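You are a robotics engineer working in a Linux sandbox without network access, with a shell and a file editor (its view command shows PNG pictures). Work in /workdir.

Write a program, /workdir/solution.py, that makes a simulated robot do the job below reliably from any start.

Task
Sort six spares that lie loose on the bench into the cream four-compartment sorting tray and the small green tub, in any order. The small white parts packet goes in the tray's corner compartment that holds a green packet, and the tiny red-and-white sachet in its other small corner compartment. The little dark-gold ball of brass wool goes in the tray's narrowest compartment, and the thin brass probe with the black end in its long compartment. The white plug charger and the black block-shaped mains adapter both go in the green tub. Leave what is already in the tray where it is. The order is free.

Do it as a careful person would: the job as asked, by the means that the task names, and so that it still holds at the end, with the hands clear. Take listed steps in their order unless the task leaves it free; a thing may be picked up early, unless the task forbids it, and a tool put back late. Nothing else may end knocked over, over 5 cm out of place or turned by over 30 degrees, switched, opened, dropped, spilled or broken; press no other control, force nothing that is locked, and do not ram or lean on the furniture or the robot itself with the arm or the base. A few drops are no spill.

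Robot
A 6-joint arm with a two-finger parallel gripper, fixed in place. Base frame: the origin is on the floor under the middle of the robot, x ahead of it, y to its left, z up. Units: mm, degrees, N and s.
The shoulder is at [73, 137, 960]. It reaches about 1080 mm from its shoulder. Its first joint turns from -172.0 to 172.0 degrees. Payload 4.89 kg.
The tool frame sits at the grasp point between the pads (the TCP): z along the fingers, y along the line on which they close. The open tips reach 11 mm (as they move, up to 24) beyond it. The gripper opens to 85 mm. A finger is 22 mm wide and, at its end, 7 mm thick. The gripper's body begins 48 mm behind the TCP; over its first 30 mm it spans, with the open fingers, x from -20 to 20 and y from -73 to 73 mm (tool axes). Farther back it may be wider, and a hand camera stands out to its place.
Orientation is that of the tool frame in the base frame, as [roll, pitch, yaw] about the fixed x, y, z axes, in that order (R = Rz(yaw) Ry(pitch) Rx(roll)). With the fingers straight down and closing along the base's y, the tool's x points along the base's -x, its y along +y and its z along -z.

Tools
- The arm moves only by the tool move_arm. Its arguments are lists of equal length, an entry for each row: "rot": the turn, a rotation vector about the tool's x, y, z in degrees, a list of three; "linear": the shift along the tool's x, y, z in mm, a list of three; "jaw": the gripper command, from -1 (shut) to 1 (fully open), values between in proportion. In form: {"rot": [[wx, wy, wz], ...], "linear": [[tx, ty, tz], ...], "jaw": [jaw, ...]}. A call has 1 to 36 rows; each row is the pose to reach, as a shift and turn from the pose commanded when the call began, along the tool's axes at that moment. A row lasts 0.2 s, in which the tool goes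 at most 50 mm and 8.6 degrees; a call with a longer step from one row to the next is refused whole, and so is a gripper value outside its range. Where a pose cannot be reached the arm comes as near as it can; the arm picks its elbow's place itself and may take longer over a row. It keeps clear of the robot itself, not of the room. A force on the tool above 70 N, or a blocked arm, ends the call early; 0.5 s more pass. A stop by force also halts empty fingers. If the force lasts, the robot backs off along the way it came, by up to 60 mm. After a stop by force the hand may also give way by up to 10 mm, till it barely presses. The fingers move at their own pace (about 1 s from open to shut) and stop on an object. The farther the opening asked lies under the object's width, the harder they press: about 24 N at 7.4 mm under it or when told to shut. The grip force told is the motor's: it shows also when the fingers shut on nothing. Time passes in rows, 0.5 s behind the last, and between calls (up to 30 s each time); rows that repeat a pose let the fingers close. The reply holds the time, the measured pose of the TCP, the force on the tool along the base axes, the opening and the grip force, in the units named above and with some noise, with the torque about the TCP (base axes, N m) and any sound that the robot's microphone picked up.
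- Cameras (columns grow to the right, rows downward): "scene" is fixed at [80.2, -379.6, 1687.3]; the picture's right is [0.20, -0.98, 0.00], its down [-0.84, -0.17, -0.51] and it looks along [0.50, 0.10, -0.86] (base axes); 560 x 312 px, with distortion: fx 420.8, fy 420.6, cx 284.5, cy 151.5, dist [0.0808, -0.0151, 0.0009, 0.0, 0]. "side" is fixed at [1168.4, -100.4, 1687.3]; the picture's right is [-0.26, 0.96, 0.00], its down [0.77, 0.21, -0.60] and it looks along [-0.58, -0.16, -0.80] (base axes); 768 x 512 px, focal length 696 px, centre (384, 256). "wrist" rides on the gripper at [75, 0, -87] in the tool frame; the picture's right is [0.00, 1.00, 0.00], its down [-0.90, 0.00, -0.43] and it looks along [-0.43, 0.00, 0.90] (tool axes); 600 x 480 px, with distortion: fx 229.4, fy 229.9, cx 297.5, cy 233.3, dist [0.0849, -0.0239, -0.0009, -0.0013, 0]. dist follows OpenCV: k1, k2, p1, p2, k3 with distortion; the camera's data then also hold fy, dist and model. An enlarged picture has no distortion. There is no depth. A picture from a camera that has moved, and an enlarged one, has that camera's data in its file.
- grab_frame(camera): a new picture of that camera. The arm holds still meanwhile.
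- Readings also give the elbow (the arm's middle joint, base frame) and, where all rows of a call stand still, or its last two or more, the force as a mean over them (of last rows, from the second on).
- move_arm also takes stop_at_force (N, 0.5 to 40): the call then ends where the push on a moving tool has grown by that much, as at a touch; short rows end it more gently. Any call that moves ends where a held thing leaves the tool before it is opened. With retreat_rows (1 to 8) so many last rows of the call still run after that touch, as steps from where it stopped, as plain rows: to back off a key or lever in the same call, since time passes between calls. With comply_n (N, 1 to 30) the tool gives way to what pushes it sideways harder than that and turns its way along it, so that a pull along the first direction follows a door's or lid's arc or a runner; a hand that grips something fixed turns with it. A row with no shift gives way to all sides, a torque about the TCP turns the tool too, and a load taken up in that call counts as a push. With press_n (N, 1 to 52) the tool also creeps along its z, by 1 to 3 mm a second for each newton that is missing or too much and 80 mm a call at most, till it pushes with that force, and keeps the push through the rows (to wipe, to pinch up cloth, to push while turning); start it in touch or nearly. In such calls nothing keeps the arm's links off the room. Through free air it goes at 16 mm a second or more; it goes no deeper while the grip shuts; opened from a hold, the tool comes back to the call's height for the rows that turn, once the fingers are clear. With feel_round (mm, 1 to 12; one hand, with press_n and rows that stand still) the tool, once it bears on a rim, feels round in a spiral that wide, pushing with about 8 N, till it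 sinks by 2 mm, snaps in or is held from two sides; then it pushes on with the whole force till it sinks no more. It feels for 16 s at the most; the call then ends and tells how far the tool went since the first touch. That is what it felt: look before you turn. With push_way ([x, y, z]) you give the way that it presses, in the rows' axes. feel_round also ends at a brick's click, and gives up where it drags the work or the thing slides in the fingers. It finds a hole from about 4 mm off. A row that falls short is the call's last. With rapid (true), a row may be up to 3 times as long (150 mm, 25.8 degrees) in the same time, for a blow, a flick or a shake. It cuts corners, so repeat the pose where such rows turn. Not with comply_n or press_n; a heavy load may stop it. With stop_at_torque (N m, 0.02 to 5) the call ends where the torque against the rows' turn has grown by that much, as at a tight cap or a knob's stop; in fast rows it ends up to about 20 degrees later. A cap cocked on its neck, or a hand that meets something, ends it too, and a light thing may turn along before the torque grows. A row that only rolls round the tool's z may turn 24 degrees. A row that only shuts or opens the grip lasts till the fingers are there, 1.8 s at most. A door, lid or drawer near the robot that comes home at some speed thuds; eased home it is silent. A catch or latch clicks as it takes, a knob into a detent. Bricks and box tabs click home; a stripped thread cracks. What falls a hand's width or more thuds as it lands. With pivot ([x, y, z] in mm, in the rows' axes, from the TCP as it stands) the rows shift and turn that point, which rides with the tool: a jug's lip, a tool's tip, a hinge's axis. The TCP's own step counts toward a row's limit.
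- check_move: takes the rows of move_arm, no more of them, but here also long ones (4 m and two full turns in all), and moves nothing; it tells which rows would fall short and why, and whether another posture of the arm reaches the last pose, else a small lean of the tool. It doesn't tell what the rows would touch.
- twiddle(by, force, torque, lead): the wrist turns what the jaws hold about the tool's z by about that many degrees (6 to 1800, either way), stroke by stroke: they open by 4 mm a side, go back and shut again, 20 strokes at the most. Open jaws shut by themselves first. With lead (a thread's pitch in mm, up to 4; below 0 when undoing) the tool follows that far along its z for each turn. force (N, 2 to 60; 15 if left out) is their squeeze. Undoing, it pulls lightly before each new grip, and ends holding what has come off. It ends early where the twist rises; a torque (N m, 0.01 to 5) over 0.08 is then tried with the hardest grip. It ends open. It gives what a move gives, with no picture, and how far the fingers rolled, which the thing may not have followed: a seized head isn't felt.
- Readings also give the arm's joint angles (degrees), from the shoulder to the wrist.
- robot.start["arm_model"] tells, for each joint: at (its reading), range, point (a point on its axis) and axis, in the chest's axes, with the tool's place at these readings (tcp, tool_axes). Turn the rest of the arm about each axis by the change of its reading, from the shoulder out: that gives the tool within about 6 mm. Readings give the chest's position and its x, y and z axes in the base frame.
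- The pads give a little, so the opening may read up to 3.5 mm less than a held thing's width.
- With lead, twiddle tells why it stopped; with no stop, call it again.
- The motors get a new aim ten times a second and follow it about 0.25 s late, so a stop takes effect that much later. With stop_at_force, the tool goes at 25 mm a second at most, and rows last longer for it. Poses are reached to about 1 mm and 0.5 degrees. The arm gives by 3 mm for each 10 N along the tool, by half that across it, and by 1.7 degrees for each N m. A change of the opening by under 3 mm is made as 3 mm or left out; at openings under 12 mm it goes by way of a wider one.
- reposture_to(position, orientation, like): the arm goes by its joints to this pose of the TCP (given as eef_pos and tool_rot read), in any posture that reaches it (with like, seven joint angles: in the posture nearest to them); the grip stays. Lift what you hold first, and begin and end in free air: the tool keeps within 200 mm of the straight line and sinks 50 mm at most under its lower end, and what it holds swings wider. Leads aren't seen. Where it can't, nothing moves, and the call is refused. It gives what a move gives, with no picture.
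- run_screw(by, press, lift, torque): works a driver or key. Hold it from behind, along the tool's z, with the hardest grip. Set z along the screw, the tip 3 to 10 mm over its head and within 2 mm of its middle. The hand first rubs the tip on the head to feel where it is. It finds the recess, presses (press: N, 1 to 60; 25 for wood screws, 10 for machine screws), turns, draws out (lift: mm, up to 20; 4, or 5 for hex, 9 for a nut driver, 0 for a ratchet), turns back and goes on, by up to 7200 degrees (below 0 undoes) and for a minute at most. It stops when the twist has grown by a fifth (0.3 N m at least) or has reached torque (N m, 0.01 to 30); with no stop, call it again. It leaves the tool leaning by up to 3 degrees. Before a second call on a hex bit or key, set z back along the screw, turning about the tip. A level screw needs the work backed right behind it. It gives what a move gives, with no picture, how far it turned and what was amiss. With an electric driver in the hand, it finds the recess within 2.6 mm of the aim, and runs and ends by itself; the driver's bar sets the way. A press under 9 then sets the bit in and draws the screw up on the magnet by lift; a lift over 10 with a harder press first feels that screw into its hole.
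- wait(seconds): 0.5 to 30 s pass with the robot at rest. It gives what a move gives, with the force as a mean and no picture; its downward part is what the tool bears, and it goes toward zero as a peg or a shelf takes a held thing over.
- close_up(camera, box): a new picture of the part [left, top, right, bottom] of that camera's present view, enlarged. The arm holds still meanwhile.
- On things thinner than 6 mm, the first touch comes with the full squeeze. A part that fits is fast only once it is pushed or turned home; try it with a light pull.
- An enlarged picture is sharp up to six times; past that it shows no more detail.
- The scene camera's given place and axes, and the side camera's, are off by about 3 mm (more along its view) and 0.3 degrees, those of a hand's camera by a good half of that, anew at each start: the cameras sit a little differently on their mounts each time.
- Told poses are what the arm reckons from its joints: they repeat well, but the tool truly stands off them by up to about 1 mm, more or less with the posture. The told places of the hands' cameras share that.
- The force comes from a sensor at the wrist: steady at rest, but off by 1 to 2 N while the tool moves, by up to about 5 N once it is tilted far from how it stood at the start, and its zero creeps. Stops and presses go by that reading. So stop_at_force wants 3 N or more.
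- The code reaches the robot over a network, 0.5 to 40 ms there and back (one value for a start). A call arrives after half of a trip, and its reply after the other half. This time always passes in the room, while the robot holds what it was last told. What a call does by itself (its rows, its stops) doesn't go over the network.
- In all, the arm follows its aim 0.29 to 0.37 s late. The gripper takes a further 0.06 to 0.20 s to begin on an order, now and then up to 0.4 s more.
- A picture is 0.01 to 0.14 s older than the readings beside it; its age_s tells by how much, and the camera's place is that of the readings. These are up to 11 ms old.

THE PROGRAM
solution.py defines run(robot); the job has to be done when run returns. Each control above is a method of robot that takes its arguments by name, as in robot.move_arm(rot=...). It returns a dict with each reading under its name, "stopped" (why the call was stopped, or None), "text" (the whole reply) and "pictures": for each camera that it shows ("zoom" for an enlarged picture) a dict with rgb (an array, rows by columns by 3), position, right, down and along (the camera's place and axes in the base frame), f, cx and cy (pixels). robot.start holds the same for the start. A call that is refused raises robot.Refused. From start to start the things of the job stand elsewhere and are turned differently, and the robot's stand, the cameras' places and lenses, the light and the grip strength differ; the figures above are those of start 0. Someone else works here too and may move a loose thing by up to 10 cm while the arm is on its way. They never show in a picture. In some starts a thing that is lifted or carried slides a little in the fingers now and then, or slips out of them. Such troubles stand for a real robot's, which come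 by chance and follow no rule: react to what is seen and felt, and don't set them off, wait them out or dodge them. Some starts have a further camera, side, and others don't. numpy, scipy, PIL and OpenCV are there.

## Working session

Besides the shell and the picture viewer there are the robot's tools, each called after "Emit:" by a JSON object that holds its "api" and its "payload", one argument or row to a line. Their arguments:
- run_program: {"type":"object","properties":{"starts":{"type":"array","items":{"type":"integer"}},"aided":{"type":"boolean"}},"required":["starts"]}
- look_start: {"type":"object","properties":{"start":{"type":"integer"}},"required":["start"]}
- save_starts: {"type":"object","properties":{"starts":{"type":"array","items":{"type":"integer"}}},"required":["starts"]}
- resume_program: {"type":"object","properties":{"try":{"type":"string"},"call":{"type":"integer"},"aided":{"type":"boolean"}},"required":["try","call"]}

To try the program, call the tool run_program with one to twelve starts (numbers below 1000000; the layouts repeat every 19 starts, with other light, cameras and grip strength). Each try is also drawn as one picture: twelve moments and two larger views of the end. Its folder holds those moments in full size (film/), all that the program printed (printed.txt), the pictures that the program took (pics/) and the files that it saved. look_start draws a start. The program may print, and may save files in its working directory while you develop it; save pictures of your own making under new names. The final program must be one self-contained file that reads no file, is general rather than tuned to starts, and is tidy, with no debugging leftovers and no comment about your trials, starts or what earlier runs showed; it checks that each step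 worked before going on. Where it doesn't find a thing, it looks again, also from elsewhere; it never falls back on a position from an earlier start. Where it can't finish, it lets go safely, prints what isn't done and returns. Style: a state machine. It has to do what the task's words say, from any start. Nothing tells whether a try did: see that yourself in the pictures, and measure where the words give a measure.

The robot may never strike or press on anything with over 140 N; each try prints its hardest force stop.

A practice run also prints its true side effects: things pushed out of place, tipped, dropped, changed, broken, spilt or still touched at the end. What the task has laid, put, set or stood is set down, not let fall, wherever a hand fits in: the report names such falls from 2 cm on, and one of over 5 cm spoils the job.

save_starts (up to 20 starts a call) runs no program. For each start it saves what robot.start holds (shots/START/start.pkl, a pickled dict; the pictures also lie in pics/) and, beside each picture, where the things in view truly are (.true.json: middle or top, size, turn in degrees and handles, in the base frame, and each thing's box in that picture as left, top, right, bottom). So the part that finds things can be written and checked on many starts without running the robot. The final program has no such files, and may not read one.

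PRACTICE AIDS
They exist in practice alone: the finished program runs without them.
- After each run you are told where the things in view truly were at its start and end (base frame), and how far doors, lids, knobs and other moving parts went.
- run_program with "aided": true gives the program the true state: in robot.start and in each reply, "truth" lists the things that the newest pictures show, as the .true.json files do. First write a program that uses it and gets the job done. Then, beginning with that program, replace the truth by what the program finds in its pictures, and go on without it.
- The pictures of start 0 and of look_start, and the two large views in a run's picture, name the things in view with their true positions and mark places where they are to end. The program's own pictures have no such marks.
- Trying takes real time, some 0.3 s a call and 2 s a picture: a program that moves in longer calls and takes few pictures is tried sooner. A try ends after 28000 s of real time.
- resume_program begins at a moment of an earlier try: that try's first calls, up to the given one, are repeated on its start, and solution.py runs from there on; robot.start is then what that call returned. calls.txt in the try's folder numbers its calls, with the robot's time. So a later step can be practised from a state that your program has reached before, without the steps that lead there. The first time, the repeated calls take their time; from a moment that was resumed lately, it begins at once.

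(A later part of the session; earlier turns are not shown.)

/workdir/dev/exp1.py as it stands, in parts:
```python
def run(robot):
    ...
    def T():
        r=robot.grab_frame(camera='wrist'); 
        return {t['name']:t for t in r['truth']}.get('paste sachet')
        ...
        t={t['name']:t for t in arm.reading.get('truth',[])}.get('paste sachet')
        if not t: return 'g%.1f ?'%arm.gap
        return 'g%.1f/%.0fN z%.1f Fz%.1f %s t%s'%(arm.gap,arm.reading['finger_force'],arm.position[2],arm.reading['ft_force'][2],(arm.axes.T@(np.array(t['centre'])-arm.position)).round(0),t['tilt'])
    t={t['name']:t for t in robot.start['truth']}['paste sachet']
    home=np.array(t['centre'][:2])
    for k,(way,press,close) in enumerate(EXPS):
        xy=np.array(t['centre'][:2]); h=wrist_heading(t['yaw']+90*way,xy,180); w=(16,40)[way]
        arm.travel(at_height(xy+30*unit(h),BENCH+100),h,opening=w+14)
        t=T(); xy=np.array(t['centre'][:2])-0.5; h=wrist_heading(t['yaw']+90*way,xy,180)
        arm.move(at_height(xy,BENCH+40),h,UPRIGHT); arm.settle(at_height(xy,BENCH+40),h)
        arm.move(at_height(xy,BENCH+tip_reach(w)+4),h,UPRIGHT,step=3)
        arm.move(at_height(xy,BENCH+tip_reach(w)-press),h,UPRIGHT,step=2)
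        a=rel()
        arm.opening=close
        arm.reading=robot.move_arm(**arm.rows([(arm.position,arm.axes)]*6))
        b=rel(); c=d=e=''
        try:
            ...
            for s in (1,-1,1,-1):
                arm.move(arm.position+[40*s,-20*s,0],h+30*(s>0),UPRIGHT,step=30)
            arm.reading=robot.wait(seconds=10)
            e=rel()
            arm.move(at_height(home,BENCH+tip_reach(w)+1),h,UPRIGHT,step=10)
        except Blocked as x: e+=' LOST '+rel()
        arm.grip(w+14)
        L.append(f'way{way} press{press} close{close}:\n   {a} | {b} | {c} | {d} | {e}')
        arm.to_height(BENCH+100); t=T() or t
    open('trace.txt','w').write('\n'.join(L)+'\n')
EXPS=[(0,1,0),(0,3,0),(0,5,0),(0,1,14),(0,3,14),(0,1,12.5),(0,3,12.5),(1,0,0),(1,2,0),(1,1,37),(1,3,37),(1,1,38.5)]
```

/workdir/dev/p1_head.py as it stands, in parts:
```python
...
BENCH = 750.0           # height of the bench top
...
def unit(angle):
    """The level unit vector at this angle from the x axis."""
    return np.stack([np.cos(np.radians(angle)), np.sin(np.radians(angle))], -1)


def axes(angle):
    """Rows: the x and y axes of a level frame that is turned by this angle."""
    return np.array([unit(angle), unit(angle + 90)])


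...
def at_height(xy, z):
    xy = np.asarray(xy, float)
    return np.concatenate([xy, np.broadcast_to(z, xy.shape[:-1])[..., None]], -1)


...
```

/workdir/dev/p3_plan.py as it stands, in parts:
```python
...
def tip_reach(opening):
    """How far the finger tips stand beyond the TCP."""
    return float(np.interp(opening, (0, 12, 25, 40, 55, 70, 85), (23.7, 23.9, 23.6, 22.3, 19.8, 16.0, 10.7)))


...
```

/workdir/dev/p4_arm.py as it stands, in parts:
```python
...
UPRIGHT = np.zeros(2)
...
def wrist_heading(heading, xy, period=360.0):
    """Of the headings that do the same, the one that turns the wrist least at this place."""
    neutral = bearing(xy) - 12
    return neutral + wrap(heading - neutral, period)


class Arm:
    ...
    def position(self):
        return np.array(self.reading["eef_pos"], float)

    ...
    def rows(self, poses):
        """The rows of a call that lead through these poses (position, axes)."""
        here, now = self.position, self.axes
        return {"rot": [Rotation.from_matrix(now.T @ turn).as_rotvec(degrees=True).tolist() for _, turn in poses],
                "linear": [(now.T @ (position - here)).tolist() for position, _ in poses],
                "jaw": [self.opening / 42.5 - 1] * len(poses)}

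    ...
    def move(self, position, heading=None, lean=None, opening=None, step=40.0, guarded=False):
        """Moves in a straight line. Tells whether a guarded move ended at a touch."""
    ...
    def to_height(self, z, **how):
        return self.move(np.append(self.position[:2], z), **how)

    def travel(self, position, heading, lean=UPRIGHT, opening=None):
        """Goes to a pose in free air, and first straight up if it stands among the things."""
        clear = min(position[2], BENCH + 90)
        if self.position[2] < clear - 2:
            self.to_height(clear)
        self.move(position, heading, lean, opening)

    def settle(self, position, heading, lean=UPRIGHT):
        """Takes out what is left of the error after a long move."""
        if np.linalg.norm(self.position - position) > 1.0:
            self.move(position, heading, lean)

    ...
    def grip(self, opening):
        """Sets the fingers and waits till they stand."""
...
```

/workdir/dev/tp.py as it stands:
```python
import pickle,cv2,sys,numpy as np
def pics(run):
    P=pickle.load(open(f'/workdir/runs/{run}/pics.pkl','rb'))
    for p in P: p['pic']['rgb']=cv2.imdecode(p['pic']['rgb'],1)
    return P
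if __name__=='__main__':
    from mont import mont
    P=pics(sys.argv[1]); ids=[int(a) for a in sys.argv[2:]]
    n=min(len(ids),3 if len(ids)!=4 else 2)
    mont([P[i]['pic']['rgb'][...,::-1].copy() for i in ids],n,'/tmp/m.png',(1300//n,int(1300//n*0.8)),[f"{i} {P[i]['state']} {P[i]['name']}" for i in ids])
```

View /workdir/runs/006_start0/film.png

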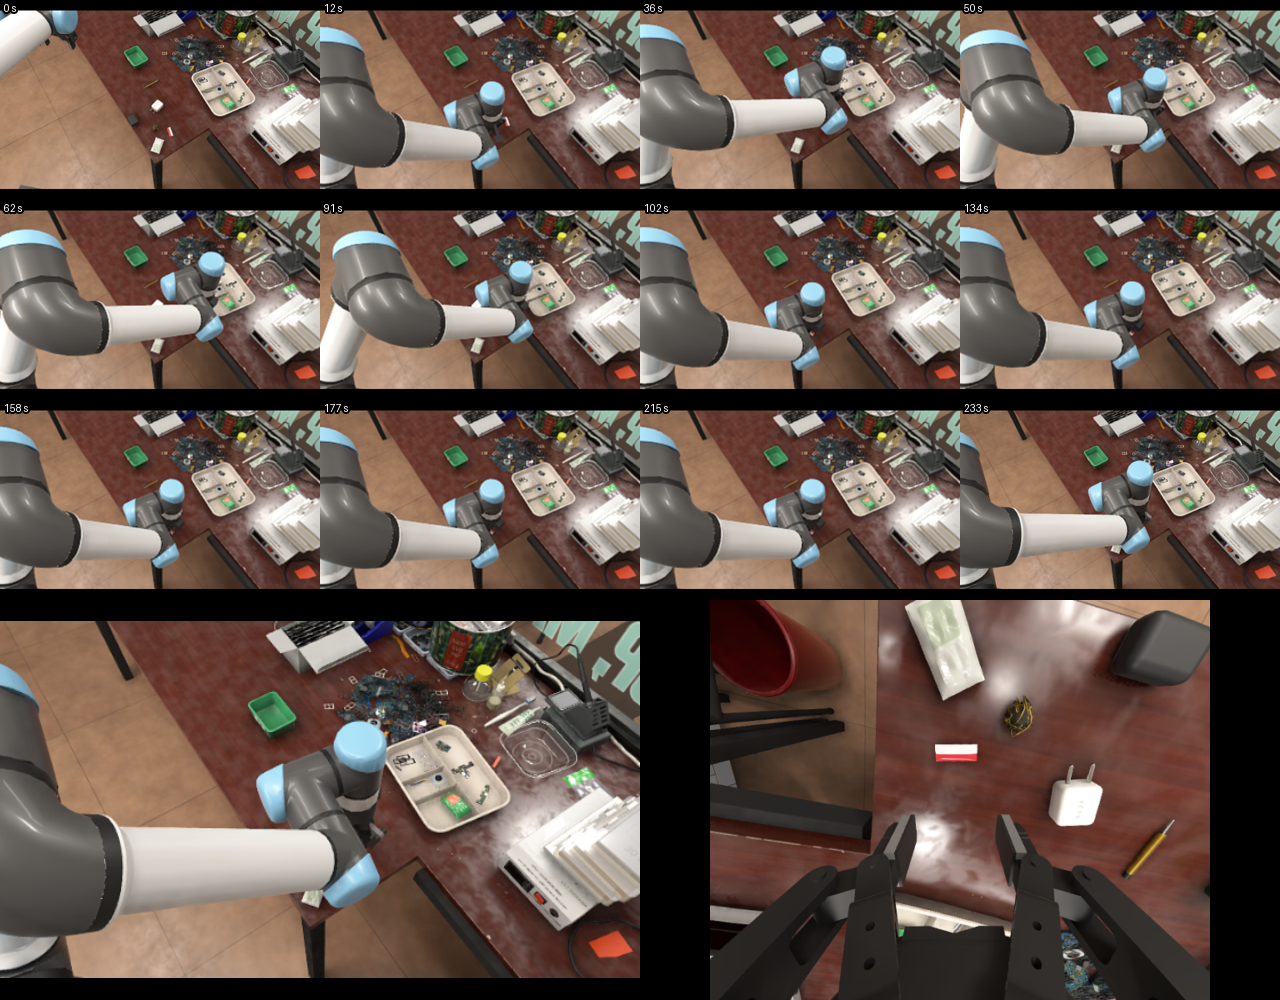

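```bash
cd /workdir/runs/; ls . 006_start0 006_start0/pics| head -60; head -c 2500 006_start0/calls.txt
```

```text
.:
002_start0
003_start20
003_start22
003_start23
003_start26
003_start27
003_start33
004_start0
005_start0
006_start0

006_start0:
calls.txt
film
film.png
pics
printed.txt
solution.py

006_start0/pics:
000_scene.json
000_scene.png
000_side.json
000_side.png
000_wrist.json
000_wrist.png
002_wrist.json
002_wrist.png
021_wrist.json
021_wrist.png
024_wrist.json
024_wrist.png
040_wrist.json
040_wrist.png
044_wrist.json
044_wrist.png
063_wrist.json
063_wrist.png
065_wrist.json
065_wrist.png
083_wrist.json
083_wrist.png
085_wrist.json
085_wrist.png
103_wrist.json
103_wrist.png
105_wrist.json
105_wrist.png
123_wrist.json
123_wrist.png
125_wrist.json
125_wrist.png
144_wrist.json
144_wrist.png
146_wrist.json
146_wrist.png
1 3.3 s move_arm
2 3.3 s grab_frame
3 4.6 s move_arm
4 6.2 s move_arm
5 7.7 s move_arm
6 10.2 s move_arm
7 11.6 s move_arm
8 12.9 s move_arm
9 14.7 s move_arm
10 16.6 s move_arm
11 18.4 s move_arm
12 20.3 s move_arm
13 30.8 s wait
14 32.0 s move_arm
15 33.7 s move_arm
16 34.9 s move_arm
17 35.0 s grab_frame
18 36.4 s move_arm
19 36.4 s grab_frame
20 37.7 s move_arm
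21 39.5 s move_arm
22 41.2 s move_arm
23 43.9 s move_arm
24 45.3 s move_arm
25 46.6 s move_arm
26 48.4 s move_arm
27 50.3 s move_arm
28 52.1 s move_arm
29 52.9 s move_arm
30 54.5 s move_arm
31 55.8 s move_arm
32 55.8 s grab_frame
33 59.2 s move_arm
34 62.5 s move_arm
35 62.5 s grab_frame
36 63.8 s move_arm
37 65.6 s move_arm
38 67.5 s move_arm
39 69.9 s move_arm
40 71.4 s move_arm
41 72.6 s move_arm
42 74.5 s move_arm
43 76.3 s move_arm
44 78.2 s move_arm
45 80.0 s move_arm
46 90.5 s wait
47 93.8 s move_arm
48 95.5 s move_arm
49 96.7 s move_arm
50 96.7 s grab_frame
51 97.8 s move_arm
52 97.8 s grab_frame
53 99.1 s move_arm
54 100.9 s move_arm
55 102.4 s move_arm
56 104.6 s move_arm
57 106.1 s move_arm
58 107.3 s move_arm
59 109.2 s move_arm
60 111.0 s move_arm
61 112.9 s move_arm
62 114.8 s move_arm
63 125.3 s wait
64 126.5 s move_arm
65 128.2 s move_arm
66 129.4 s move_arm
67 129.4 s grab_frame
68 130.5 s move_arm
69 130.5 s grab_frame
70 131.8 s move_arm
71 133.6 s move_arm
72 135.3 s move_arm
73 137.6 s move_arm
74 139.0 s move_arm
75 140.3 s move_arm
76 142.1 s move_arm
77 144.0 s move_arm
78 146.1 s move_arm
79 148.0 s move_arm
80 158.5 s wait
81 159.8 s move_arm
82 161.4 s move_arm
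83 162.7 s move_arm
84 162.7 s grab_frame
85 163.7 s move_arm
86 163.8 s grab_frame
87 165.0 s move_arm
88 166.7 s move_arm
89 168.1 s move_arm
90 170.6 s move_arm
91 172.0 s move_arm
92 173.3 s move_arm
93 175.2 s move_arm
94 177.0 s move_arm
95 178.9 s move_arm
96 180.7 s move_arm
97 191.2 s wait
98 192.5 s move_arm
99 193.9 s move_arm
100 195.2 s move_arm
101 195.2 s grab_frame
102 196.3 s move_arm
103 196.3 s grab_frame
104 197.6 s move_arm
105 198.6 s move_arm
106 200.5 s move_arm
107 202.1 s move_arm
108 204.4 s move_arm
109 205.8 s move_arm
110 207.1 s move_arm
111 208.9 s move_arm
112 210.8 s move_arm
113 212.7 s move_arm
114 214.5 s move_arm
115 225.0 s wait
116 226.3 s move_arm
117 227.9 s move_arm
118 229.2 s move_arm
119 229.2 s grab_frame
120 232.7 s move_arm
121 232.7 s grab_frame
```

```bash
cd /workdir/dev; python3 - <<'E'
s=open('exp1.py').read()
s=s.replace("t=T(); xy=","t=T() or t; xy=").replace("        arm.to_height(BENCH+100); t=T() or t\n","        open('trace.txt','w').write('\\n'.join(L)+'\\n')\n        arm.to_height(BENCH+100); t=T() or t\n")
open('exp1.py','w').write(s)
E
cat p1_head.py p2_see.py p3_plan.py p4_arm.py exp1.py > ../solution.py
```

```text
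(no output)
```

Emit:
{"api": "run_program", "payload": {
  "starts": [0],
  "aided": true
}}

```text
start 0: the program ran to its end; ended at 278 s after 169 calls; force stops 0; side effects: none; picture: runs/007_start0/film.png
truly, at the start (base frame, mm): plug charger middle [569.0, -257.0, 762.0], turned 151.0 degrees; green tub top [813.0, -106.0, 752.0], turned -135.0 degrees; mains adapter middle [489.0, -175.0, 763.0], turned -136.0 degrees; brass wool ball middle [474.0, -274.0, 760.0], turned -133.0 degrees; front middle compartment top [696.0, -500.0, 752.0], turned -144.0 degrees; brass probe middle [690.0, -209.0, 754.0], turned -135.0 degrees; long back compartment top [755.0, -577.0, 752.0], turned -144.0 degrees; paste sachet middle [472.0, -337.0, 752.0], turned 29.0 degrees; front left compartment top [753.0, -458.0, 752.0], turned -144.0 degrees; narrow parts packet middle [402.0, -299.0, 759.0], turned -9.0 degrees; front right compartment top [640.0, -541.0, 752.0], turned -144.0 degrees; good parts tub middle [813.0, -106.0, 770.0], turned -135.0 degrees
truly, at the end (base frame, mm): plug charger middle [569.0, -257.0, 762.0], turned 151.0 degrees; green tub top [813.0, -106.0, 752.0], turned -135.0 degrees; mains adapter middle [489.0, -175.0, 763.0], turned -136.0 degrees; brass wool ball middle [474.0, -274.0, 760.0], turned -133.0 degrees; front middle compartment top [696.0, -500.0, 752.0], turned -144.0 degrees; brass probe middle [690.0, -209.0, 754.0], turned -135.0 degrees; long back compartment top [755.0, -577.0, 752.0], turned -144.0 degrees; paste sachet middle [473.0, -337.0, 752.0], turned 108.0 degrees; front left compartment top [753.0, -458.0, 752.0], turned -144.0 degrees; narrow parts packet middle [402.0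, -299.0, 759.0], turned -9.0 degrees; front right compartment top [640.0, -541.0, 752.0], turned -144.0 degrees; short parts packet middle [657.0, -563.0, 761.0], turned -135.0 degrees; SIM tray middle [754.0, -429.0, 755.0], turned -65.0 degrees; SIM tray middle [755.0, -446.0, 753.0], turned -63.0 degrees; camera cover middle [717.0, -522.0, 753.0], turned -46.0 degrees; SIM tray middle [765.0, -436.0, 755.0], turned -65.0 degrees
```

```bash
cd /workdir/runs/; cat 007*/trace.txt
```

```text
way0 press1 close0:
   g30.0/0N z773.3 Fz2.2 [  1. -63.  21.] t0 | g0.0/20N z773.6 Fz3.0 [  1. -63.  22.] t0 | g0.0/19N z778.6 Fz-0.4 [  1. -63.  27.] t0 | g0.0/20N z789.0 Fz0.3 [  1. -63.  37.] t0 | g0.0/20N z788.9 Fz-0.3 [  0. -63.  37.] t0
way0 press3 close0:
   g30.0/0N z773.2 Fz5.2 [-1.  0. 21.] t0 | g15.5/24N z773.9 Fz9.1 [-2. -1. 21.] t1 | g15.5/24N z776.8 Fz0.5 [-2.  0. 21.] t2 | g15.5/24N z787.0 Fz0.3 [-2. -1. 21.] t2 |  LOST g0.0/19N z787.1 Fz0.0 [ 3. -0. 35.] t0
way0 press5 close0:
   g30.4/1N z773.2 Fz12.5 [-1.  1. 21.] t0 | g15.2/23N z774.0 Fz12.6 [-1. -1. 22.] t0 | g15.2/24N z774.1 Fz0.5 [-1. -1. 22.] t0 |  |  LOST g0.0/20N z784.4 Fz0.1 [-0. 15. 32.] t0
way0 press1 close14:
   g30.0/0N z773.2 Fz1.0 [-1.  0. 21.] t0 | g15.5/18N z774.0 Fz2.5 [-2. -1. 21.] t1 | g15.5/18N z778.5 Fz0.0 [-2. -0. 22.] t1 | g15.5/17N z788.7 Fz-0.5 [-2. -1. 22.] t1 |  LOST g14.5/0N z789.2 Fz-0.3 [ -3. -12.  37.] t0
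way0 press3 close14:
   g30.4/0N z773.1 Fz7.6 [ 1.  0. 21.] t0 | g15.5/18N z773.9 Fz8.0 [ 1.  0. 22.] t0 | g15.5/18N z776.6 Fz0.3 [ 1.  0. 22.] t0 | g15.5/18N z786.5 Fz0.0 [ 1.  0. 22.] t0 |  LOST g13.9/0N z787.0 Fz0.9 [  7. -15.  35.] t0
way0 press1 close12.5:
   g30.0/0N z773.4 Fz2.1 [ 1.  0. 21.] t0 | g15.8/19N z774.2 Fz2.6 [ 1.  0. 21.] t1 | g15.8/19N z778.5 Fz-0.4 [ 1.  0. 22.] t1 | g15.8/20N z788.8 Fz-0.1 [ 1.  0. 21.] t1 | g15.8/19N z788.7 Fz0.2 [ 1.  0. 21.] t1
way0 press3 close12.5:
   g30.4/0N z773.4 Fz4.6 [ 0.  0. 21.] t0 | g15.2/20N z774.1 Fz8.0 [ 0. -0. 22.] t0 | g15.2/18N z776.7 Fz-0.1 [ 1.  0. 22.] t0 | g15.2/19N z786.9 Fz-0.9 [ 0.  0. 22.] t0 |  LOST g6.3/0N z786.6 Fz-0.2 [-2.  1. 35.] t0
way1 press0 close0:
   g54.1/0N z773.2 Fz0.2 [-1.  1. 21.] t0 | g18.2/24N z781.2 Fz18.0 [-1. 10. 25.] t14 | g11.9/24N z784.4 Fz11.5 [-1. 12. 27.] t20 | g7.6/23N z792.0 Fz6.6 [-1. 13. 31.] t32 |  LOST g0.0/19N z788.4 Fz0.0 [ 7. 35. 37.] t0
way1 press2 close0:
   g54.5/0N z770.8 Fz-0.3 [-1.  1. 19.] t0 | g39.6/24N z772.4 Fz5.1 [-1. -0. 19.] t1 | g39.6/24N z776.3 Fz-0.2 [-1.  0. 20.] t1 | g39.6/24N z786.5 Fz-0.1 [-1. -0. 20.] t1 |  LOST g26.1/1N z787.3 Fz0.4 [11.  7. 35.] t0
way1 press1 close37:
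   g53.5/0N z771.4 Fz0.1 [-1.  1. 19.] t0 | g39.6/0N z773.3 Fz-0.1 [-1.  2. 18.] t11 | g37.0/0N z778.7 Fz-0.2 [-1.  2. 27.] t0 | g37.0/0N z788.5 Fz0.4 [-1.  2. 36.] t0 | g37.0/0N z788.8 Fz-0.4 [-1.  2. 37.] t0
way1 press3 close37:
   g54.5/0N z770.0 Fz2.7 [-0.  1. 18.] t0 | g38.0/16N z772.5 Fz9.3 [-1. -1. 20.] t0 |  |  |  LOST g37.3/0N z774.4 Fz0.0 [-1. -1. 21.] t4
way1 press1 close38.5:
   g54.1/0N z771.6 Fz0.2 [-0.  7. 19.] t3 | g39.3/2N z772.5 Fz2.5 [-1. -0. 21.] t0 | g39.3/2N z777.0 Fz-0.4 [-0. -0. 20.] t0 | g39.3/2N z787.0 Fz-0.5 [-1. -0. 20.] t0 | g38.9/2N z787.3 Fz-0.3 [-1.  0. 20.] t0
```

```bash
cd /workdir/dev; cat > exp1.py <<'E'

def run(robot):
    arm=Arm(robot); L=[]
    def T():
        r=robot.grab_frame(camera='wrist'); 
        return {t['name']:t for t in r['truth']}.get('paste sachet')
    def rel():
        t={t['name']:t for t in arm.reading.get('truth',[])}.get('paste sachet')
        if not t: return 'g%.1f ?'%arm.gap
        return 'g%.1f/%.0fN z%.1f F%.0f %s t%s'%(arm.gap,arm.reading['finger_force'],arm.position[2]-750,arm.reading['ft_force'][2],(arm.axes.T@(np.array(t['centre'])-arm.position)).round(0).astype(int),t['tilt'])
    t={t['name']:t for t in robot.start['truth']}['paste sachet']
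    home=np.array(t['centre'][:2])
    for k,(way,press,close) in enumerate(EXPS):
        xy=np.array(t['centre'][:2]); h=wrist_heading(t['yaw']+90*way,xy,180); w=(16,40)[way]
        arm.travel(at_height(xy+30*unit(h),BENCH+100),h,opening=w+14)
        t=T() or t; xy=np.array(t['centre'][:2])-0.5; h=wrist_heading(t['yaw']+90*way,xy,180)
        arm.move(at_height(xy,BENCH+40),h,UPRIGHT); arm.settle(at_height(xy,BENCH+40),h)
        arm.move(at_height(xy,BENCH+tip_reach(w)+4),h,UPRIGHT,step=3)
        arm.move(at_height(xy,BENCH+tip_reach(w+14)-press),h,UPRIGHT,step=2)
        S=[]
        arm.opening=close
        arm.reading=robot.move_arm(**arm.rows([(arm.position,arm.axes)]*6))
        S.append(rel())
        try:
            stage='lift'; arm.move(arm.position+[0,0,15],step=3); S.append(rel())
            stage='wait'; arm.reading=robot.wait(seconds=15); S.append('W '+rel())
            stage='slow'
            for s in (1,-1): arm.move(arm.position+[15*s,-15*s,0],h,UPRIGHT,step=3)
            stage='fast'
            for s in (1,-1): arm.move(arm.position+[20*s,-20*s,0],h,UPRIGHT,step=30)
            stage='turn'
            for s in (1,-1): arm.move(arm.position,h+30*(s>0),UPRIGHT,step=30)
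            S.append('END '+rel())
            arm.move(at_height(home,BENCH+tip_reach(w)+1),h,UPRIGHT,step=10)
        except Blocked as x: S.append('LOST '+stage+' '+str(x)[11:17])
        arm.grip(w+14)
        L.append(f'way{way} press{press} close{close}: '+' | '.join(S))
        open('trace.txt','w').write('\n'.join(L)+'\n')
        arm.to_height(BENCH+100); t=T() or t
EXPS=[(0,1,0),(0,1,0),(0,2,0),(0,1,13),(0,1,13),(0,1,14.5),(0,1,14.8),(0,1,15.1),(0,1,15.4),(0,1,15.7),(0,1,16),(1,1,0),(1,1,38.2),(1,1,38.6),(1,1,39),(1,1,39.4)]
E
cat p1_head.py p2_see.py p3_plan.py p4_arm.py exp1.py > ../solution.py
```

```text
(no output)
```

Emit:
{"api": "run_program", "payload": {
  "starts": [0,1],
  "aided": true
}}

```text
start 0: the program ran to its end; ended at 525 s after 241 calls; force stops 0; side effects: none; picture: runs/008_start0/film.png
truly, at the start (base frame, mm): plug charger middle [569.0, -257.0, 762.0], turned 151.0 degrees; green tub top [813.0, -106.0, 752.0], turned -135.0 degrees; mains adapter middle [489.0, -175.0, 763.0], turned -136.0 degrees; brass wool ball middle [474.0, -274.0, 760.0], turned -133.0 degrees; front middle compartment top [696.0, -500.0, 752.0], turned -144.0 degrees; brass probe middle [690.0, -209.0, 754.0], turned -135.0 degrees; long back compartment top [755.0, -577.0, 752.0], turned -144.0 degrees; paste sachet middle [472.0, -337.0, 752.0], turned 29.0 degrees; front left compartment top [753.0, -458.0, 752.0], turned -144.0 degrees; narrow parts packet middle [402.0, -299.0, 759.0], turned -9.0 degrees; front right compartment top [640.0, -541.0, 752.0], turned -144.0 degrees; good parts tub middle [813.0, -106.0, 770.0], turned -135.0 degrees
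truly, at the end (base frame, mm): plug charger middle [569.0, -257.0, 762.0], turned 151.0 degrees; green tub top [813.0, -106.0, 752.0], turned -135.0 degrees; mains adapter middle [489.0, -175.0, 763.0], turned -136.0 degrees; brass wool ball middle [474.0, -274.0, 760.0], turned -133.0 degrees; front middle compartment top [696.0, -500.0, 752.0], turned -144.0 degrees; brass probe middle [690.0, -209.0, 754.0], turned -135.0 degrees; long back compartment top [755.0, -577.0, 752.0], turned -144.0 degrees; paste sachet middle [479.0, -333.0, 752.0], turned 20.0 degrees; front left compartment top [753.0, -458.0, 752.0], turned -144.0 degrees; narrow parts packet middle [402.0, -299.0, 759.0], turned -9.0 degrees; front right compartment top [640.0, -541.0, 752.0], turned -144.0 degrees; short parts packet middle [657.0, -563.0, 761.0], turned -135.0 degrees; SIM tray middle [754.0, -429.0, 755.0], turned -65.0 degrees; SIM tray middle [755.0, -446.0, 753.0], turned -63.0 degrees; camera cover middle [717.0, -522.0, 753.0], turned -46.0 degrees; SIM tray middle [765.0, -436.0, 755.0], turned -65.0 degrees

start 1: the program ran to its end; ended at 501 s after 241 calls; force stops 0; side effects: none; picture: runs/008_start1/film.png
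truly, at the start (base frame, mm): plug charger middle [564.0, -75.0, 762.0], turned 139.0 degrees; green tub top [849.0, 0.0, 752.0], turned -135.0 degrees; mains adapter middle [699.0, 43.0, 763.0], turned 115.0 degrees; brass wool ball middle [682.0, -145.0, 760.0], turned 91.0 degrees; front middle compartment top [731.0, -394.0, 752.0], turned -144.0 degrees; brass probe middle [726.0, -103.0, 754.0], turned -135.0 degrees; long back compartment top [790.0, -471.0, 752.0], turned -144.0 degrees; paste sachet middle [516.0, -112.0, 752.0], turned -18.0 degrees; front left compartment top [789.0, -352.0, 752.0], turned -144.0 degrees; narrow parts packet middle [567.0, -184.0, 759.0], turned -49.0 degrees; front right compartment top [675.0, -435.0, 752.0], turned -144.0 degrees; short parts packet middle [692.0, -457.0, 761.0], turned -135.0 degrees; antenna strip middle [738.0, -372.0, 753.0], turned -60.0 degrees; middle storage box front latch middle [600.0, -661.0, 906.0], turned to 0.0 degrees (shut 0.0, open 80.0); top storage box front latch middle [598.0, -681.0, 938.0], turned to 0.0 degrees (shut 0.0, open 80.0); bottom storage box front latch middle [601.0, -648.0, 873.0], turned to 0.0 degrees (shut 0.0, open 80.0)
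truly, at the end (base frame, mm): plug charger middle [564.0, -75.0, 762.0], turned 139.0 degrees; green tub top [849.0, 0.0, 752.0], turned -135.0 degrees; mains adapter middle [699.0, 43.0, 763.0], turned 115.0 degrees; brass wool ball middle [682.0, -145.0, 760.0], turned 91.0 degrees; front middle compartment top [731.0, -394.0, 752.0], turned -144.0 degrees; brass probe middle [726.0, -103.0, 754.0], turned -135.0 degrees; long back compartment top [790.0, -471.0, 752.0], turned -144.0 degrees; paste sachet middle [508.0, -114.0, 752.0], turned 12.0 degrees; front left compartment top [789.0, -352.0, 752.0], turned -144.0 degrees; narrow parts packet middle [567.0, -184.0, 759.0], turned -49.0 degrees; front right compartment top [675.0, -435.0, 752.0], turned -144.0 degrees; SIM tray middle [790.0, -323.0, 755.0], turned -65.0 degrees; good parts tub middle [849.0, 0.0, 770.0], turned -135.0 degrees; charging board middle [847.0, -233.0, 755.0], turned -135.0 degrees; SIM tray middle [791.0, -340.0, 753.0], turned -63.0 degrees; SIM tray middle [801.0, -330.0, 755.0], turned -65.0 degrees
truly, parts that move: middle storage box front latch turns from 0 (shut) to 80 (open) degrees: 0 at the start, 0 to 0 on the way, 0 at the end; top storage box front latch turns from 0 (shut) to 80 (open) degrees: 0 at the start, 0 to 0 on the way, 0 at the end; bottom storage box front latch turns from 0 (shut) to 80 (open) degrees: 0 at the start, 0 to 0 on the way, 0 at the end
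```

```bash
cd /workdir/runs/; cat 008*/trace.txt
```

```text
way0 press1 close0: g15.5/24N z23.9 F6 [-1  0 22] t1 | g15.5/24N z36.5 F-0 [-1 -1 22] t1 | W g0.0/19N z36.6 F0 [-2 11 35] t0 | LOST slow row 1:
way0 press1 close0: g15.2/24N z23.9 F4 [ 1  0 22] t0 | g15.2/24N z37.2 F0 [ 1  0 21] t0 | W g0.0/17N z37.1 F0 [ -1 -14  35] t0 | LOST slow row 1:
way0 press2 close0: g15.5/24N z24.0 F8 [-1  0 21] t2 | g15.2/24N z36.1 F-0 [-1  0 22] t3 | W g0.0/20N z36.0 F0 [-1 27 34] t0 | LOST slow row 1:
way0 press1 close13: g15.2/18N z23.8 F6 [-1  0 22] t0 | g15.2/18N z37.9 F-0 [-1  0 22] t0 | W g15.2/18N z37.8 F-0 [-1  0 22] t0 | END g15.2/17N z37.5 F0 [-1  0 22] t0
way0 press1 close13: g15.5/18N z24.0 F6 [ 1  0 21] t1 | g15.5/18N z37.1 F0 [ 1  0 21] t1 | W g15.2/18N z37.0 F0 [ 1  0 22] t1 | END g15.2/18N z36.9 F0 [ 1  0 22] t1
way0 press1 close14.5: g15.5/2N z24.0 F6 [ 0  0 21] t3 | g15.5/3N z37.2 F0 [ 1  0 21] t3 | W g15.5/2N z37.2 F0 [ 1  0 21] t3 | END g15.5/3N z36.4 F-0 [ 1  0 21] t3
way0 press1 close14.8: g22.4/0N z23.7 F8 [-2  0 22] t0 | g15.5/19N z37.2 F-1 [-1  0 21] t1 | W g15.2/0N z37.2 F-1 [-2 -1 35] t0 | LOST slow row 1:
way0 press1 close15.1: g15.8/2N z24.0 F6 [-2  0 22] t0 | g15.8/2N z36.4 F0 [-2  0 21] t1 | W g15.8/2N z36.4 F0 [-2  0 21] t1 | END g15.8/1N z36.7 F-0 [-1  0 22] t0
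way0 press1 close15.4: g15.8/10N z24.0 F6 [-1  0 21] t2 | g15.8/10N z37.3 F-0 [-1  0 21] t2 | W g15.8/9N z37.2 F-0 [ 0  0 21] t2 | END g15.8/10N z37.1 F-1 [ 0  0 21] t2
way0 press1 close15.7: g15.5/6N z23.9 F6 [-1  0 21] t4 | g15.5/6N z36.8 F-1 [-1 -1 22] t4 | W g15.5/6N z36.8 F-1 [-1 -1 22] t4 | END g15.5/6N z36.5 F-0 [-1  0 22] t4
way0 press1 close16: g16.5/1N z23.9 F5 [ 0  0 22] t0 | g15.8/0N z37.0 F0 [ 0  0 35] t0 | W g15.8/0N z37.0 F-0 [ 0  0 35] t0 | END g15.8/0N z37.6 F-1 [ 0  0 36] t0
way1 press1 close0: g0.0/14N z28.0 F23 [ 1  2 26] t0 | LOST lift row 6:
way1 press1 close38.2: g39.6/19N z22.6 F11 [ 1  1 21] t0 | LOST lift row 2:
way1 press1 close38.6: g38.3/17N z22.4 F2 [ 0  0 20] t0 | LOST lift row 3:
way1 press1 close39: g39.6/0N z22.2 F-0 [ 0  0 18] t5 | g39.6/0N z37.2 F0 [ 0  0 35] t0 | W g39.6/0N z37.2 F0 [ 0  0 35] t0 | END g39.6/0N z37.3 F-0 [ 0  0 35] t0
way1 press1 close39.4: g36.3/8N z24.4 F6 [ 0 -1 21] t3 | g39.6/0N z37.4 F-1 [ 1  2 25] t17 | W g39.6/0N z37.4 F-0 [ 1  2 27] t21 | END g39.6/0N z37.0 F-0 [ 1  2 28] t25
way0 press1 close0: g15.5/26N z24.9 F7 [ 1  0 22] t2 | LOST lift row 6:
way0 press1 close0: g15.5/26N z24.6 F8 [ 0  0 22] t2 | g4.4/24N z36.6 F-0 [ 0  2 28] t64 | W g4.4/24N z36.6 F0 [ 0  2 28] t64 | END g4.4/24N z36.6 F-0 [ 0  2 28] t64
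way0 press2 close0: g15.2/27N z24.6 F9 [ 0  0 23] t0 | g15.2/27N z36.5 F-0 [-1  0 22] t0 | W g15.2/27N z36.4 F-0 [-1  0 22] t0 | LOST turn row 6:
way0 press1 close13: g15.9/18N z24.6 F8 [ 0  0 22] t1 | g15.9/15N z36.9 F-0 [ 0  0 22] t1 | W g15.9/15N z36.9 F-0 [ 0  0 22] t1 | END g15.9/15N z36.5 F-0 [ 0  0 22] t1
way0 press1 close13: g15.5/17N z24.9 F6 [ 1  0 22] t0 | g15.5/17N z37.4 F-0 [ 0  0 22] t1 | W g15.2/16N z37.4 F-0 [ 0  0 22] t1 | END g15.2/16N z37.0 F-0 [ 0  0 22] t0
way0 press1 close14.5: g15.9/3N z24.5 F1 [-1  0 21] t0 | g15.5/27N z39.7 F-0 [-1 -1 22] t1 | W g14.8/0N z39.6 F-0 [-2 -3 38] t0 | LOST slow row 1:
way0 press1 close14.8: g15.5/2N z24.8 F9 [ 0  0 22] t2 | g15.5/3N z37.2 F-0 [-1  0 22] t2 | W g15.5/3N z37.2 F-0 [-1  0 22] t2 | END g15.5/2N z37.3 F-0 [-1 -1 22] t2
way0 press1 close15.1: g15.5/0N z24.8 F6 [-1  0 23] t0 | LOST lift row 6:
way0 press1 close15.4: g15.9/2N z24.6 F1 [ 0  0 23] t0 | g15.9/2N z39.2 F0 [-1  0 22] t0 | W g15.9/2N z39.2 F-0 [-1  0 22] t0 | END g15.9/2N z39.8 F0 [ 0  0 23] t0
way0 press1 close15.7: g15.9/1N z24.8 F0 [ 0  0 23] t0 | g15.9/0N z39.2 F-0 [-1  0 22] t1 | W g15.9/0N z39.2 F-0 [-1  0 22] t1 | END g15.9/0N z39.5 F0 [-1  0 22] t2
way0 press1 close16: g15.5/15N z24.8 F9 [ 0  0 23] t0 | g15.2/14N z37.0 F0 [ 0  1 22] t1 | W g15.2/14N z37.0 F-0 [ 0  1 22] t1 | END g15.2/13N z36.9 F-0 [ 0  1 22] t1
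way1 press1 close0: g7.0/8N z29.2 F29 [ 2 -2 27] t0 | LOST lift row 6:
way1 press1 close38.2: g38.5/16N z23.1 F13 [ 0 -1 21] t0 | LOST lift row 4:
way1 press1 close38.6: g44.4/0N z22.3 F5 [ 0 -1 19] t1 | LOST lift row 3:
way1 press1 close39: g36.3/8N z25.0 F5 [ 1  0 22] t3 | g39.6/0N z38.2 F-0 [ 1 -1 36] t0 | W g39.6/0N z38.1 F-0 [ 1 -1 36] t0 | END g39.6/0N z38.4 F0 [ 1 -1 36] t0
way1 press1 close39.4: g40.0/0N z23.0 F-0 [ 0  0 21] t0 | g40.0/0N z38.8 F-0 [ 0  0 37] t0 | W g40.0/0N z38.7 F-0 [ 0  0 37] t0 | END g40.0/0N z38.2 F-0 [ 1  0 36] t0
```

```bash
cd /workdir/dev
cat > exp1.py <<'E'

def run(robot):
    arm=Arm(robot); L=[]
    def T():
        r=robot.grab_frame(camera='wrist'); 
        return {t['name']:t for t in r['truth']}.get('paste sachet')
    t={t['name']:t for t in robot.start['truth']}['paste sachet']
    w=16
    for rep in range(3):
        xy=np.array(t['centre'][:2]); h=wrist_heading(t['yaw'],xy,180)
        arm.travel(at_height(xy+30*unit(h),BENCH+100),h,opening=w+14)
        t=T() or t; xy=np.array(t['centre'][:2])-0.5; h=wrist_heading(t['yaw'],xy,180)
        arm.move(at_height(xy,BENCH+40),h,UPRIGHT); arm.settle(at_height(xy,BENCH+40),h)
        arm.move(at_height(xy,BENCH+tip_reach(w)+4),h,UPRIGHT,step=3)
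        arm.move(at_height(xy,BENCH+tip_reach(w+14)-0.5),h,UPRIGHT,step=2)
        for close in (16.2,15.9,15.6,15.3,15.0,14.7,14.4,14.0,13.5,13):
            S=[]
            arm.opening=close
            for n in (1,3,3,6):
                t0=arm.reading['clock']
                arm.reading=robot.move_arm(**arm.rows([(arm.position,arm.axes)]*n))
                S.append('%.1fs %.1f/%.1f'%(arm.reading['clock']-t0,arm.gap,arm.reading['finger_force']))
            L.append('%s c%.1f F%.0f: '%((20,24,30)[rep],close,arm.reading['ft_force'][2])+' | '.join(S))
            arm.grip((20,24,30)[rep])
        open('trace.txt','w').write('\n'.join(L)+'\n')
        arm.to_height(BENCH+100); t=T() or t
E
cat p1_head.py p2_see.py p3_plan.py p4_arm.py exp1.py > ../solution.py
```

```text
(no output)
```

Emit:
{"api": "run_program", "payload": {
  "starts": [2,1],
  "aided": true
}}

```text
start 2: the program ran to its end; ended at 278 s after 171 calls; force stops 0; side effects: none; picture: runs/009_start2/film.png
truly, at the start (base frame, mm): plug charger middle [564.0, -182.0, 762.0], turned -145.0 degrees; green tub top [778.0, 0.0, 752.0], turned -135.0 degrees; mains adapter middle [666.0, 7.0, 763.0], turned -127.0 degrees; brass wool ball middle [448.0, -247.0, 760.0], turned 167.0 degrees; front middle compartment top [661.0, -394.0, 752.0], turned -144.0 degrees; brass probe middle [655.0, -103.0, 754.0], turned -135.0 degrees; long back compartment top [719.0, -471.0, 752.0], turned -144.0 degrees; paste sachet middle [635.0, -204.0, 752.0], turned 9.0 degrees; front left compartment top [718.0, -352.0, 752.0], turned -144.0 degrees; narrow parts packet middle [465.0, -161.0, 759.0], turned 31.0 degrees; front right compartment top [605.0, -435.0, 752.0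], turned -144.0 degrees; good parts tub middle [778.0, 0.0, 770.0], turned -135.0 degrees
truly, at the end (base frame, mm): plug charger middle [564.0, -182.0, 762.0], turned -145.0 degrees; green tub top [778.0, 0.0, 752.0], turned -135.0 degrees; mains adapter middle [666.0, 7.0, 763.0], turned -127.0 degrees; brass wool ball middle [448.0, -247.0, 760.0], turned 167.0 degrees; front middle compartment top [661.0, -394.0, 752.0], turned -144.0 degrees; brass probe middle [655.0, -103.0, 754.0], turned -135.0 degrees; long back compartment top [719.0, -471.0, 752.0], turned -144.0 degrees; paste sachet middle [635.0, -203.0, 752.0], turned 9.0 degrees; front left compartment top [718.0, -352.0, 752.0], turned -144.0 degrees; narrow parts packet middle [465.0, -161.0, 759.0], turned 31.0 degrees; front right compartment top [605.0, -435.0, 752.0], turned -144.0 degrees; side key middle [698.0, -322.0, 753.0], turned -122.0 degrees; charging board middle [776.0, -233.0, 755.0], turned -135.0 degrees; SIM tray middle [719.0, -323.0, 755.0], turned -65.0 degrees; charging board middle [769.0, -275.0, 752.0], turned -119.0 degrees; charging board middle [778.0, -271.0, 757.0], turned -46.0 degrees

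start 1: the program ran to its end; ended at 236 s after 173 calls; force stops 0; side effects: none; picture: runs/009_start1/film.png
truly, at the start (base frame, mm): plug charger middle [564.0, -75.0, 762.0], turned 139.0 degrees; green tub top [849.0, 0.0, 752.0], turned -135.0 degrees; mains adapter middle [699.0, 43.0, 763.0], turned 115.0 degrees; brass wool ball middle [682.0, -145.0, 760.0], turned 91.0 degrees; front middle compartment top [731.0, -394.0, 752.0], turned -144.0 degrees; brass probe middle [726.0, -103.0, 754.0], turned -135.0 degrees; long back compartment top [790.0, -471.0, 752.0], turned -144.0 degrees; paste sachet middle [516.0, -112.0, 752.0], turned -18.0 degrees; front left compartment top [789.0, -352.0, 752.0], turned -144.0 degrees; narrow parts packet middle [567.0, -184.0, 759.0], turned -49.0 degrees; front right compartment top [675.0, -435.0, 752.0], turned -144.0 degrees; short parts packet middle [692.0, -457.0, 761.0], turned -135.0 degrees; antenna strip middle [738.0, -372.0, 753.0], turned -60.0 degrees; middle storage box front latch middle [600.0, -661.0, 906.0], turned to 0.0 degrees (shut 0.0, open 80.0); top storage box front latch middle [598.0, -681.0, 938.0], turned to 0.0 degrees (shut 0.0, open 80.0); bottom storage box front latch middle [601.0, -648.0, 873.0], turned to 0.0 degrees (shut 0.0, open 80.0)
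truly, at the end (base frame, mm): plug charger middle [564.0, -75.0, 762.0], turned 139.0 degrees; green tub top [849.0, 0.0, 752.0], turned -135.0 degrees; mains adapter middle [699.0, 43.0, 763.0], turned 115.0 degrees; brass wool ball middle [682.0, -145.0, 760.0], turned 91.0 degrees; front middle compartment top [731.0, -394.0, 752.0], turned -144.0 degrees; brass probe middle [726.0, -103.0, 754.0], turned -135.0 degrees; long back compartment top [790.0, -471.0, 752.0], turned -144.0 degrees; paste sachet middle [515.0, -114.0, 752.0], turned -18.0 degrees; front left compartment top [789.0, -352.0, 752.0], turned -144.0 degrees; narrow parts packet middle [567.0, -184.0, 759.0], turned -49.0 degrees; front right compartment top [675.0, -435.0, 752.0], turned -144.0 degrees; SIM tray middle [790.0, -323.0, 755.0], turned -65.0 degrees; good parts tub middle [849.0, 0.0, 770.0], turned -135.0 degrees; charging board middle [847.0, -233.0, 755.0], turned -135.0 degrees; SIM tray middle [791.0, -340.0, 753.0], turned -63.0 degrees; SIM tray middle [801.0, -330.0, 755.0], turned -65.0 degrees
truly, parts that move: middle storage box front latch turns from 0 (shut) to 80 (open) degrees: 0 at the start, 0 to 0 on the way, 0 at the end; top storage box front latch turns from 0 (shut) to 80 (open) degrees: 0 at the start, 0 to 0 on the way, 0 at the end; bottom storage box front latch turns from 0 (shut) to 80 (open) degrees: 0 at the start, 0 to 0 on the way, 0 at the end
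```

```bash
cd /workdir/runs/; cat 009*/trace.txt
```

```text
20 c16.2 F5: 1.2s 16.6/1.1 | 1.3s 16.6/1.1 | 1.2s 16.3/0.3 | 1.8s 16.3/0.7
20 c15.9 F0: 1.0s 16.3/0.1 | 1.3s 16.3/0.0 | 1.2s 16.3/0.0 | 1.8s 16.3/0.1
20 c15.6 F0: 1.0s 15.9/0.9 | 1.2s 15.9/0.8 | 1.3s 15.9/1.1 | 1.8s 15.9/0.5
20 c15.3 F0: 1.1s 15.9/0.3 | 1.2s 15.9/0.7 | 1.2s 15.9/0.4 | 1.9s 15.9/0.7
20 c15.0 F0: 1.0s 15.9/1.6 | 1.3s 15.9/1.8 | 1.2s 15.9/1.7 | 1.8s 15.9/2.1
20 c14.7 F0: 1.1s 15.9/2.7 | 1.2s 15.9/2.8 | 1.3s 15.9/2.7 | 1.8s 15.9/2.6
20 c14.4 F0: 1.0s 15.9/15.4 | 1.3s 15.9/15.6 | 1.2s 15.9/16.2 | 1.9s 15.9/15.7
20 c14.0 F0: 1.0s 15.5/15.9 | 1.2s 15.5/16.2 | 1.3s 15.5/15.9 | 1.8s 15.5/16.2
20 c13.5 F0: 1.2s 15.5/16.4 | 1.2s 15.5/15.9 | 1.3s 15.5/16.1 | 1.8s 15.5/15.9
20 c13.0 F0: 1.3s 15.5/16.3 | 1.2s 15.5/17.0 | 1.2s 15.5/16.6 | 1.8s 15.5/16.3
24 c16.2 F6: 1.5s 15.5/5.7 | 1.2s 15.5/5.7 | 1.3s 15.5/5.6 | 1.8s 15.5/5.8
24 c15.9 F0: 1.3s 15.9/1.1 | 1.2s 15.9/0.8 | 1.2s 15.9/0.9 | 1.9s 15.9/0.5
24 c15.6 F0: 1.0s 15.9/0.3 | 1.3s 15.9/0.4 | 1.2s 15.9/0.1 | 1.8s 15.9/0.1
24 c15.3 F0: 1.4s 15.9/2.5 | 1.2s 15.9/2.7 | 1.3s 15.9/1.3 | 1.8s 15.9/1.8
24 c15.0 F0: 1.1s 15.9/2.3 | 1.2s 15.9/2.1 | 1.2s 15.9/2.3 | 1.9s 15.9/2.9
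24 c14.7 F0: 2.1s 15.5/3.0 | 1.2s 15.5/2.9 | 1.3s 15.5/3.4 | 1.8s 15.5/3.0
24 c14.4 F0: 1.1s 15.5/16.1 | 1.2s 15.5/15.8 | 1.9s 15.2/26.8 | 1.8s 15.2/27.0
24 c14.0 F0: 1.0s 15.5/16.5 | 1.3s 15.5/15.8 | 1.2s 15.5/15.9 | 1.9s 15.5/16.0
24 c13.5 F0: 1.0s 15.5/16.7 | 1.3s 15.5/16.4 | 1.2s 15.5/16.7 | 1.8s 15.5/15.8
24 c13.0 F0: 1.4s 15.5/16.9 | 1.2s 15.5/16.7 | 1.3s 15.5/16.4 | 1.8s 15.5/17.0
30 c16.2 F7: 1.2s 15.9/4.6 | 1.3s 15.9/4.7 | 1.2s 15.9/4.4 | 1.9s 15.9/4.1
30 c15.9 F0: 1.2s 15.9/0.4 | 1.3s 15.9/0.9 | 1.2s 15.9/0.7 | 1.8s 15.9/0.8
30 c15.6 F0: 1.2s 15.9/0.2 | 1.2s 15.9/0.2 | 1.3s 15.9/0.6 | 1.8s 15.9/0.0
30 c15.3 F-0: 1.1s 15.5/1.8 | 1.2s 15.5/1.9 | 1.2s 15.5/1.4 | 1.9s 15.5/1.6
30 c15.0 F0: 1.2s 15.9/3.1 | 1.3s 15.9/3.0 | 1.2s 15.9/2.4 | 1.8s 15.9/2.3
30 c14.7 F0: 1.0s 15.5/2.3 | 1.2s 15.5/2.2 | 1.3s 15.5/2.4 | 1.8s 15.5/1.6
30 c14.4 F0: 1.5s 15.5/15.6 | 1.2s 15.2/26.9 | 1.2s 15.2/26.6 | 2.0s 15.9/1.7
30 c14.0 F0: 1.0s 15.5/16.8 | 1.2s 15.5/16.4 | 1.3s 15.5/16.3 | 1.8s 15.5/16.4
30 c13.5 F0: 1.5s 15.5/16.7 | 1.2s 15.5/16.5 | 1.2s 15.5/17.0 | 1.9s 15.5/16.5
30 c13.0 F0: 1.2s 15.5/16.6 | 1.3s 15.5/16.9 | 1.2s 15.5/16.6 | 1.8s 15.5/16.7
20 c16.2 F3: 1.2s 16.4/0.0 | 1.3s 16.4/0.0 | 1.2s 16.4/0.0 | 1.8s 16.4/0.0
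20 c15.9 F4: 1.7s 15.6/14.5 | 1.2s 15.6/14.7 | 1.2s 15.6/14.2 | 1.9s 15.6/14.2
20 c15.6 F4: 1.0s 16.0/11.1 | 1.3s 16.0/10.7 | 1.2s 16.0/10.9 | 1.8s 16.0/10.7
20 c15.3 F4: 1.3s 16.0/10.3 | 1.2s 16.0/10.2 | 1.2s 16.0/10.8 | 1.9s 16.0/10.4
20 c15.0 F4: 1.6s 15.6/1.6 | 1.3s 15.6/1.5 | 1.2s 15.6/1.6 | 1.8s 15.6/1.4
20 c14.7 F4: 1.0s 15.6/2.1 | 1.2s 15.6/2.1 | 1.2s 15.6/2.2 | 1.9s 15.6/2.4
20 c14.4 F4: 1.6s 15.6/22.0 | 1.3s 15.6/22.1 | 1.2s 15.6/21.9 | 1.8s 15.6/21.8
20 c14.0 F0: 5.6s 15.6/3.3 | 1.2s 15.6/3.9 | 1.2s 15.6/3.4 | 1.9s 15.6/3.8
20 c13.5 F0: 5.6s 15.6/4.4 | 1.3s 15.6/4.4 | 1.2s 15.6/4.1 | 1.8s 15.6/3.8
20 c13.0 F0: 5.7s 15.6/4.1 | 1.2s 15.6/4.6 | 1.2s 15.6/3.9 | 1.8s 15.6/4.4
24 c16.2 F6: 1.2s 17.2/1.2 | 1.2s 17.2/0.4 | 1.3s 17.2/1.0 | 1.8s 17.2/1.0
24 c15.9 F0: 1.1s 16.0/0.0 | 1.2s 16.0/0.1 | 1.2s 16.0/0.2 | 1.8s 16.0/0.0
24 c15.6 F1: 1.0s 16.0/0.0 | 1.2s 16.0/0.0 | 1.3s 16.0/0.1 | 1.8s 16.0/0.1
24 c15.3 F0: 1.2s 16.0/1.6 | 1.3s 16.0/1.6 | 1.2s 16.0/1.4 | 1.8s 16.0/0.9
24 c15.0 F0: 1.0s 16.0/2.1 | 1.2s 16.0/2.3 | 1.2s 16.0/2.1 | 1.9s 16.0/1.9
24 c14.7 F0: 1.0s 16.0/1.7 | 1.3s 16.0/2.1 | 1.2s 16.0/1.9 | 1.8s 16.0/1.7
24 c14.4 F1: 1.1s 15.6/1.6 | 1.2s 15.6/2.6 | 1.2s 15.6/2.1 | 1.8s 15.6/1.9
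24 c14.0 F1: 5.6s 16.0/4.4 | 1.2s 16.0/3.7 | 1.2s 16.0/3.9 | 1.9s 16.0/4.1
24 c13.5 F0: 5.6s 16.0/3.8 | 1.3s 16.0/3.9 | 1.2s 16.0/4.4 | 1.8s 16.0/4.4
24 c13.0 F1: 5.6s 15.6/5.9 | 1.2s 15.6/6.1 | 1.2s 15.6/6.0 | 1.9s 15.6/5.9
30 c16.2 F6: 1.0s 16.8/1.0 | 1.2s 16.8/0.6 | 1.3s 16.8/0.3 | 1.8s 16.8/0.4
30 c15.9 F0: 1.1s 16.0/1.2 | 1.2s 16.0/0.4 | 1.2s 16.0/0.4 | 1.8s 16.0/0.4
30 c15.6 F1: 1.2s 16.0/0.0 | 1.2s 16.0/0.1 | 1.2s 16.0/0.1 | 1.9s 16.0/0.1
30 c15.3 F1: 1.2s 16.0/1.7 | 1.3s 16.0/2.0 | 1.2s 16.0/1.8 | 1.8s 16.0/1.6
30 c15.0 F1: 1.3s 15.6/2.0 | 1.2s 15.6/2.0 | 1.2s 15.6/1.6 | 1.9s 15.6/2.5
30 c14.7 F0: 1.2s 16.0/2.1 | 1.2s 16.0/2.0 | 1.3s 16.0/2.3 | 1.8s 16.0/2.0
30 c14.4 F0: 5.7s 16.0/1.4 | 1.2s 16.0/2.0 | 1.2s 16.0/2.1 | 1.8s 16.0/2.8
30 c14.0 F1: 5.6s 15.6/3.8 | 1.2s 15.6/4.4 | 1.3s 15.6/4.1 | 1.8s 15.6/3.6
30 c13.5 F1: 5.6s 15.6/3.7 | 1.3s 15.6/4.5 | 1.2s 15.6/4.4 | 1.8s 15.6/4.1
30 c13.0 F0: 5.7s 15.6/4.0 | 1.2s 15.6/3.9 | 1.2s 15.6/4.3 | 1.8s 15.6/3.6
```

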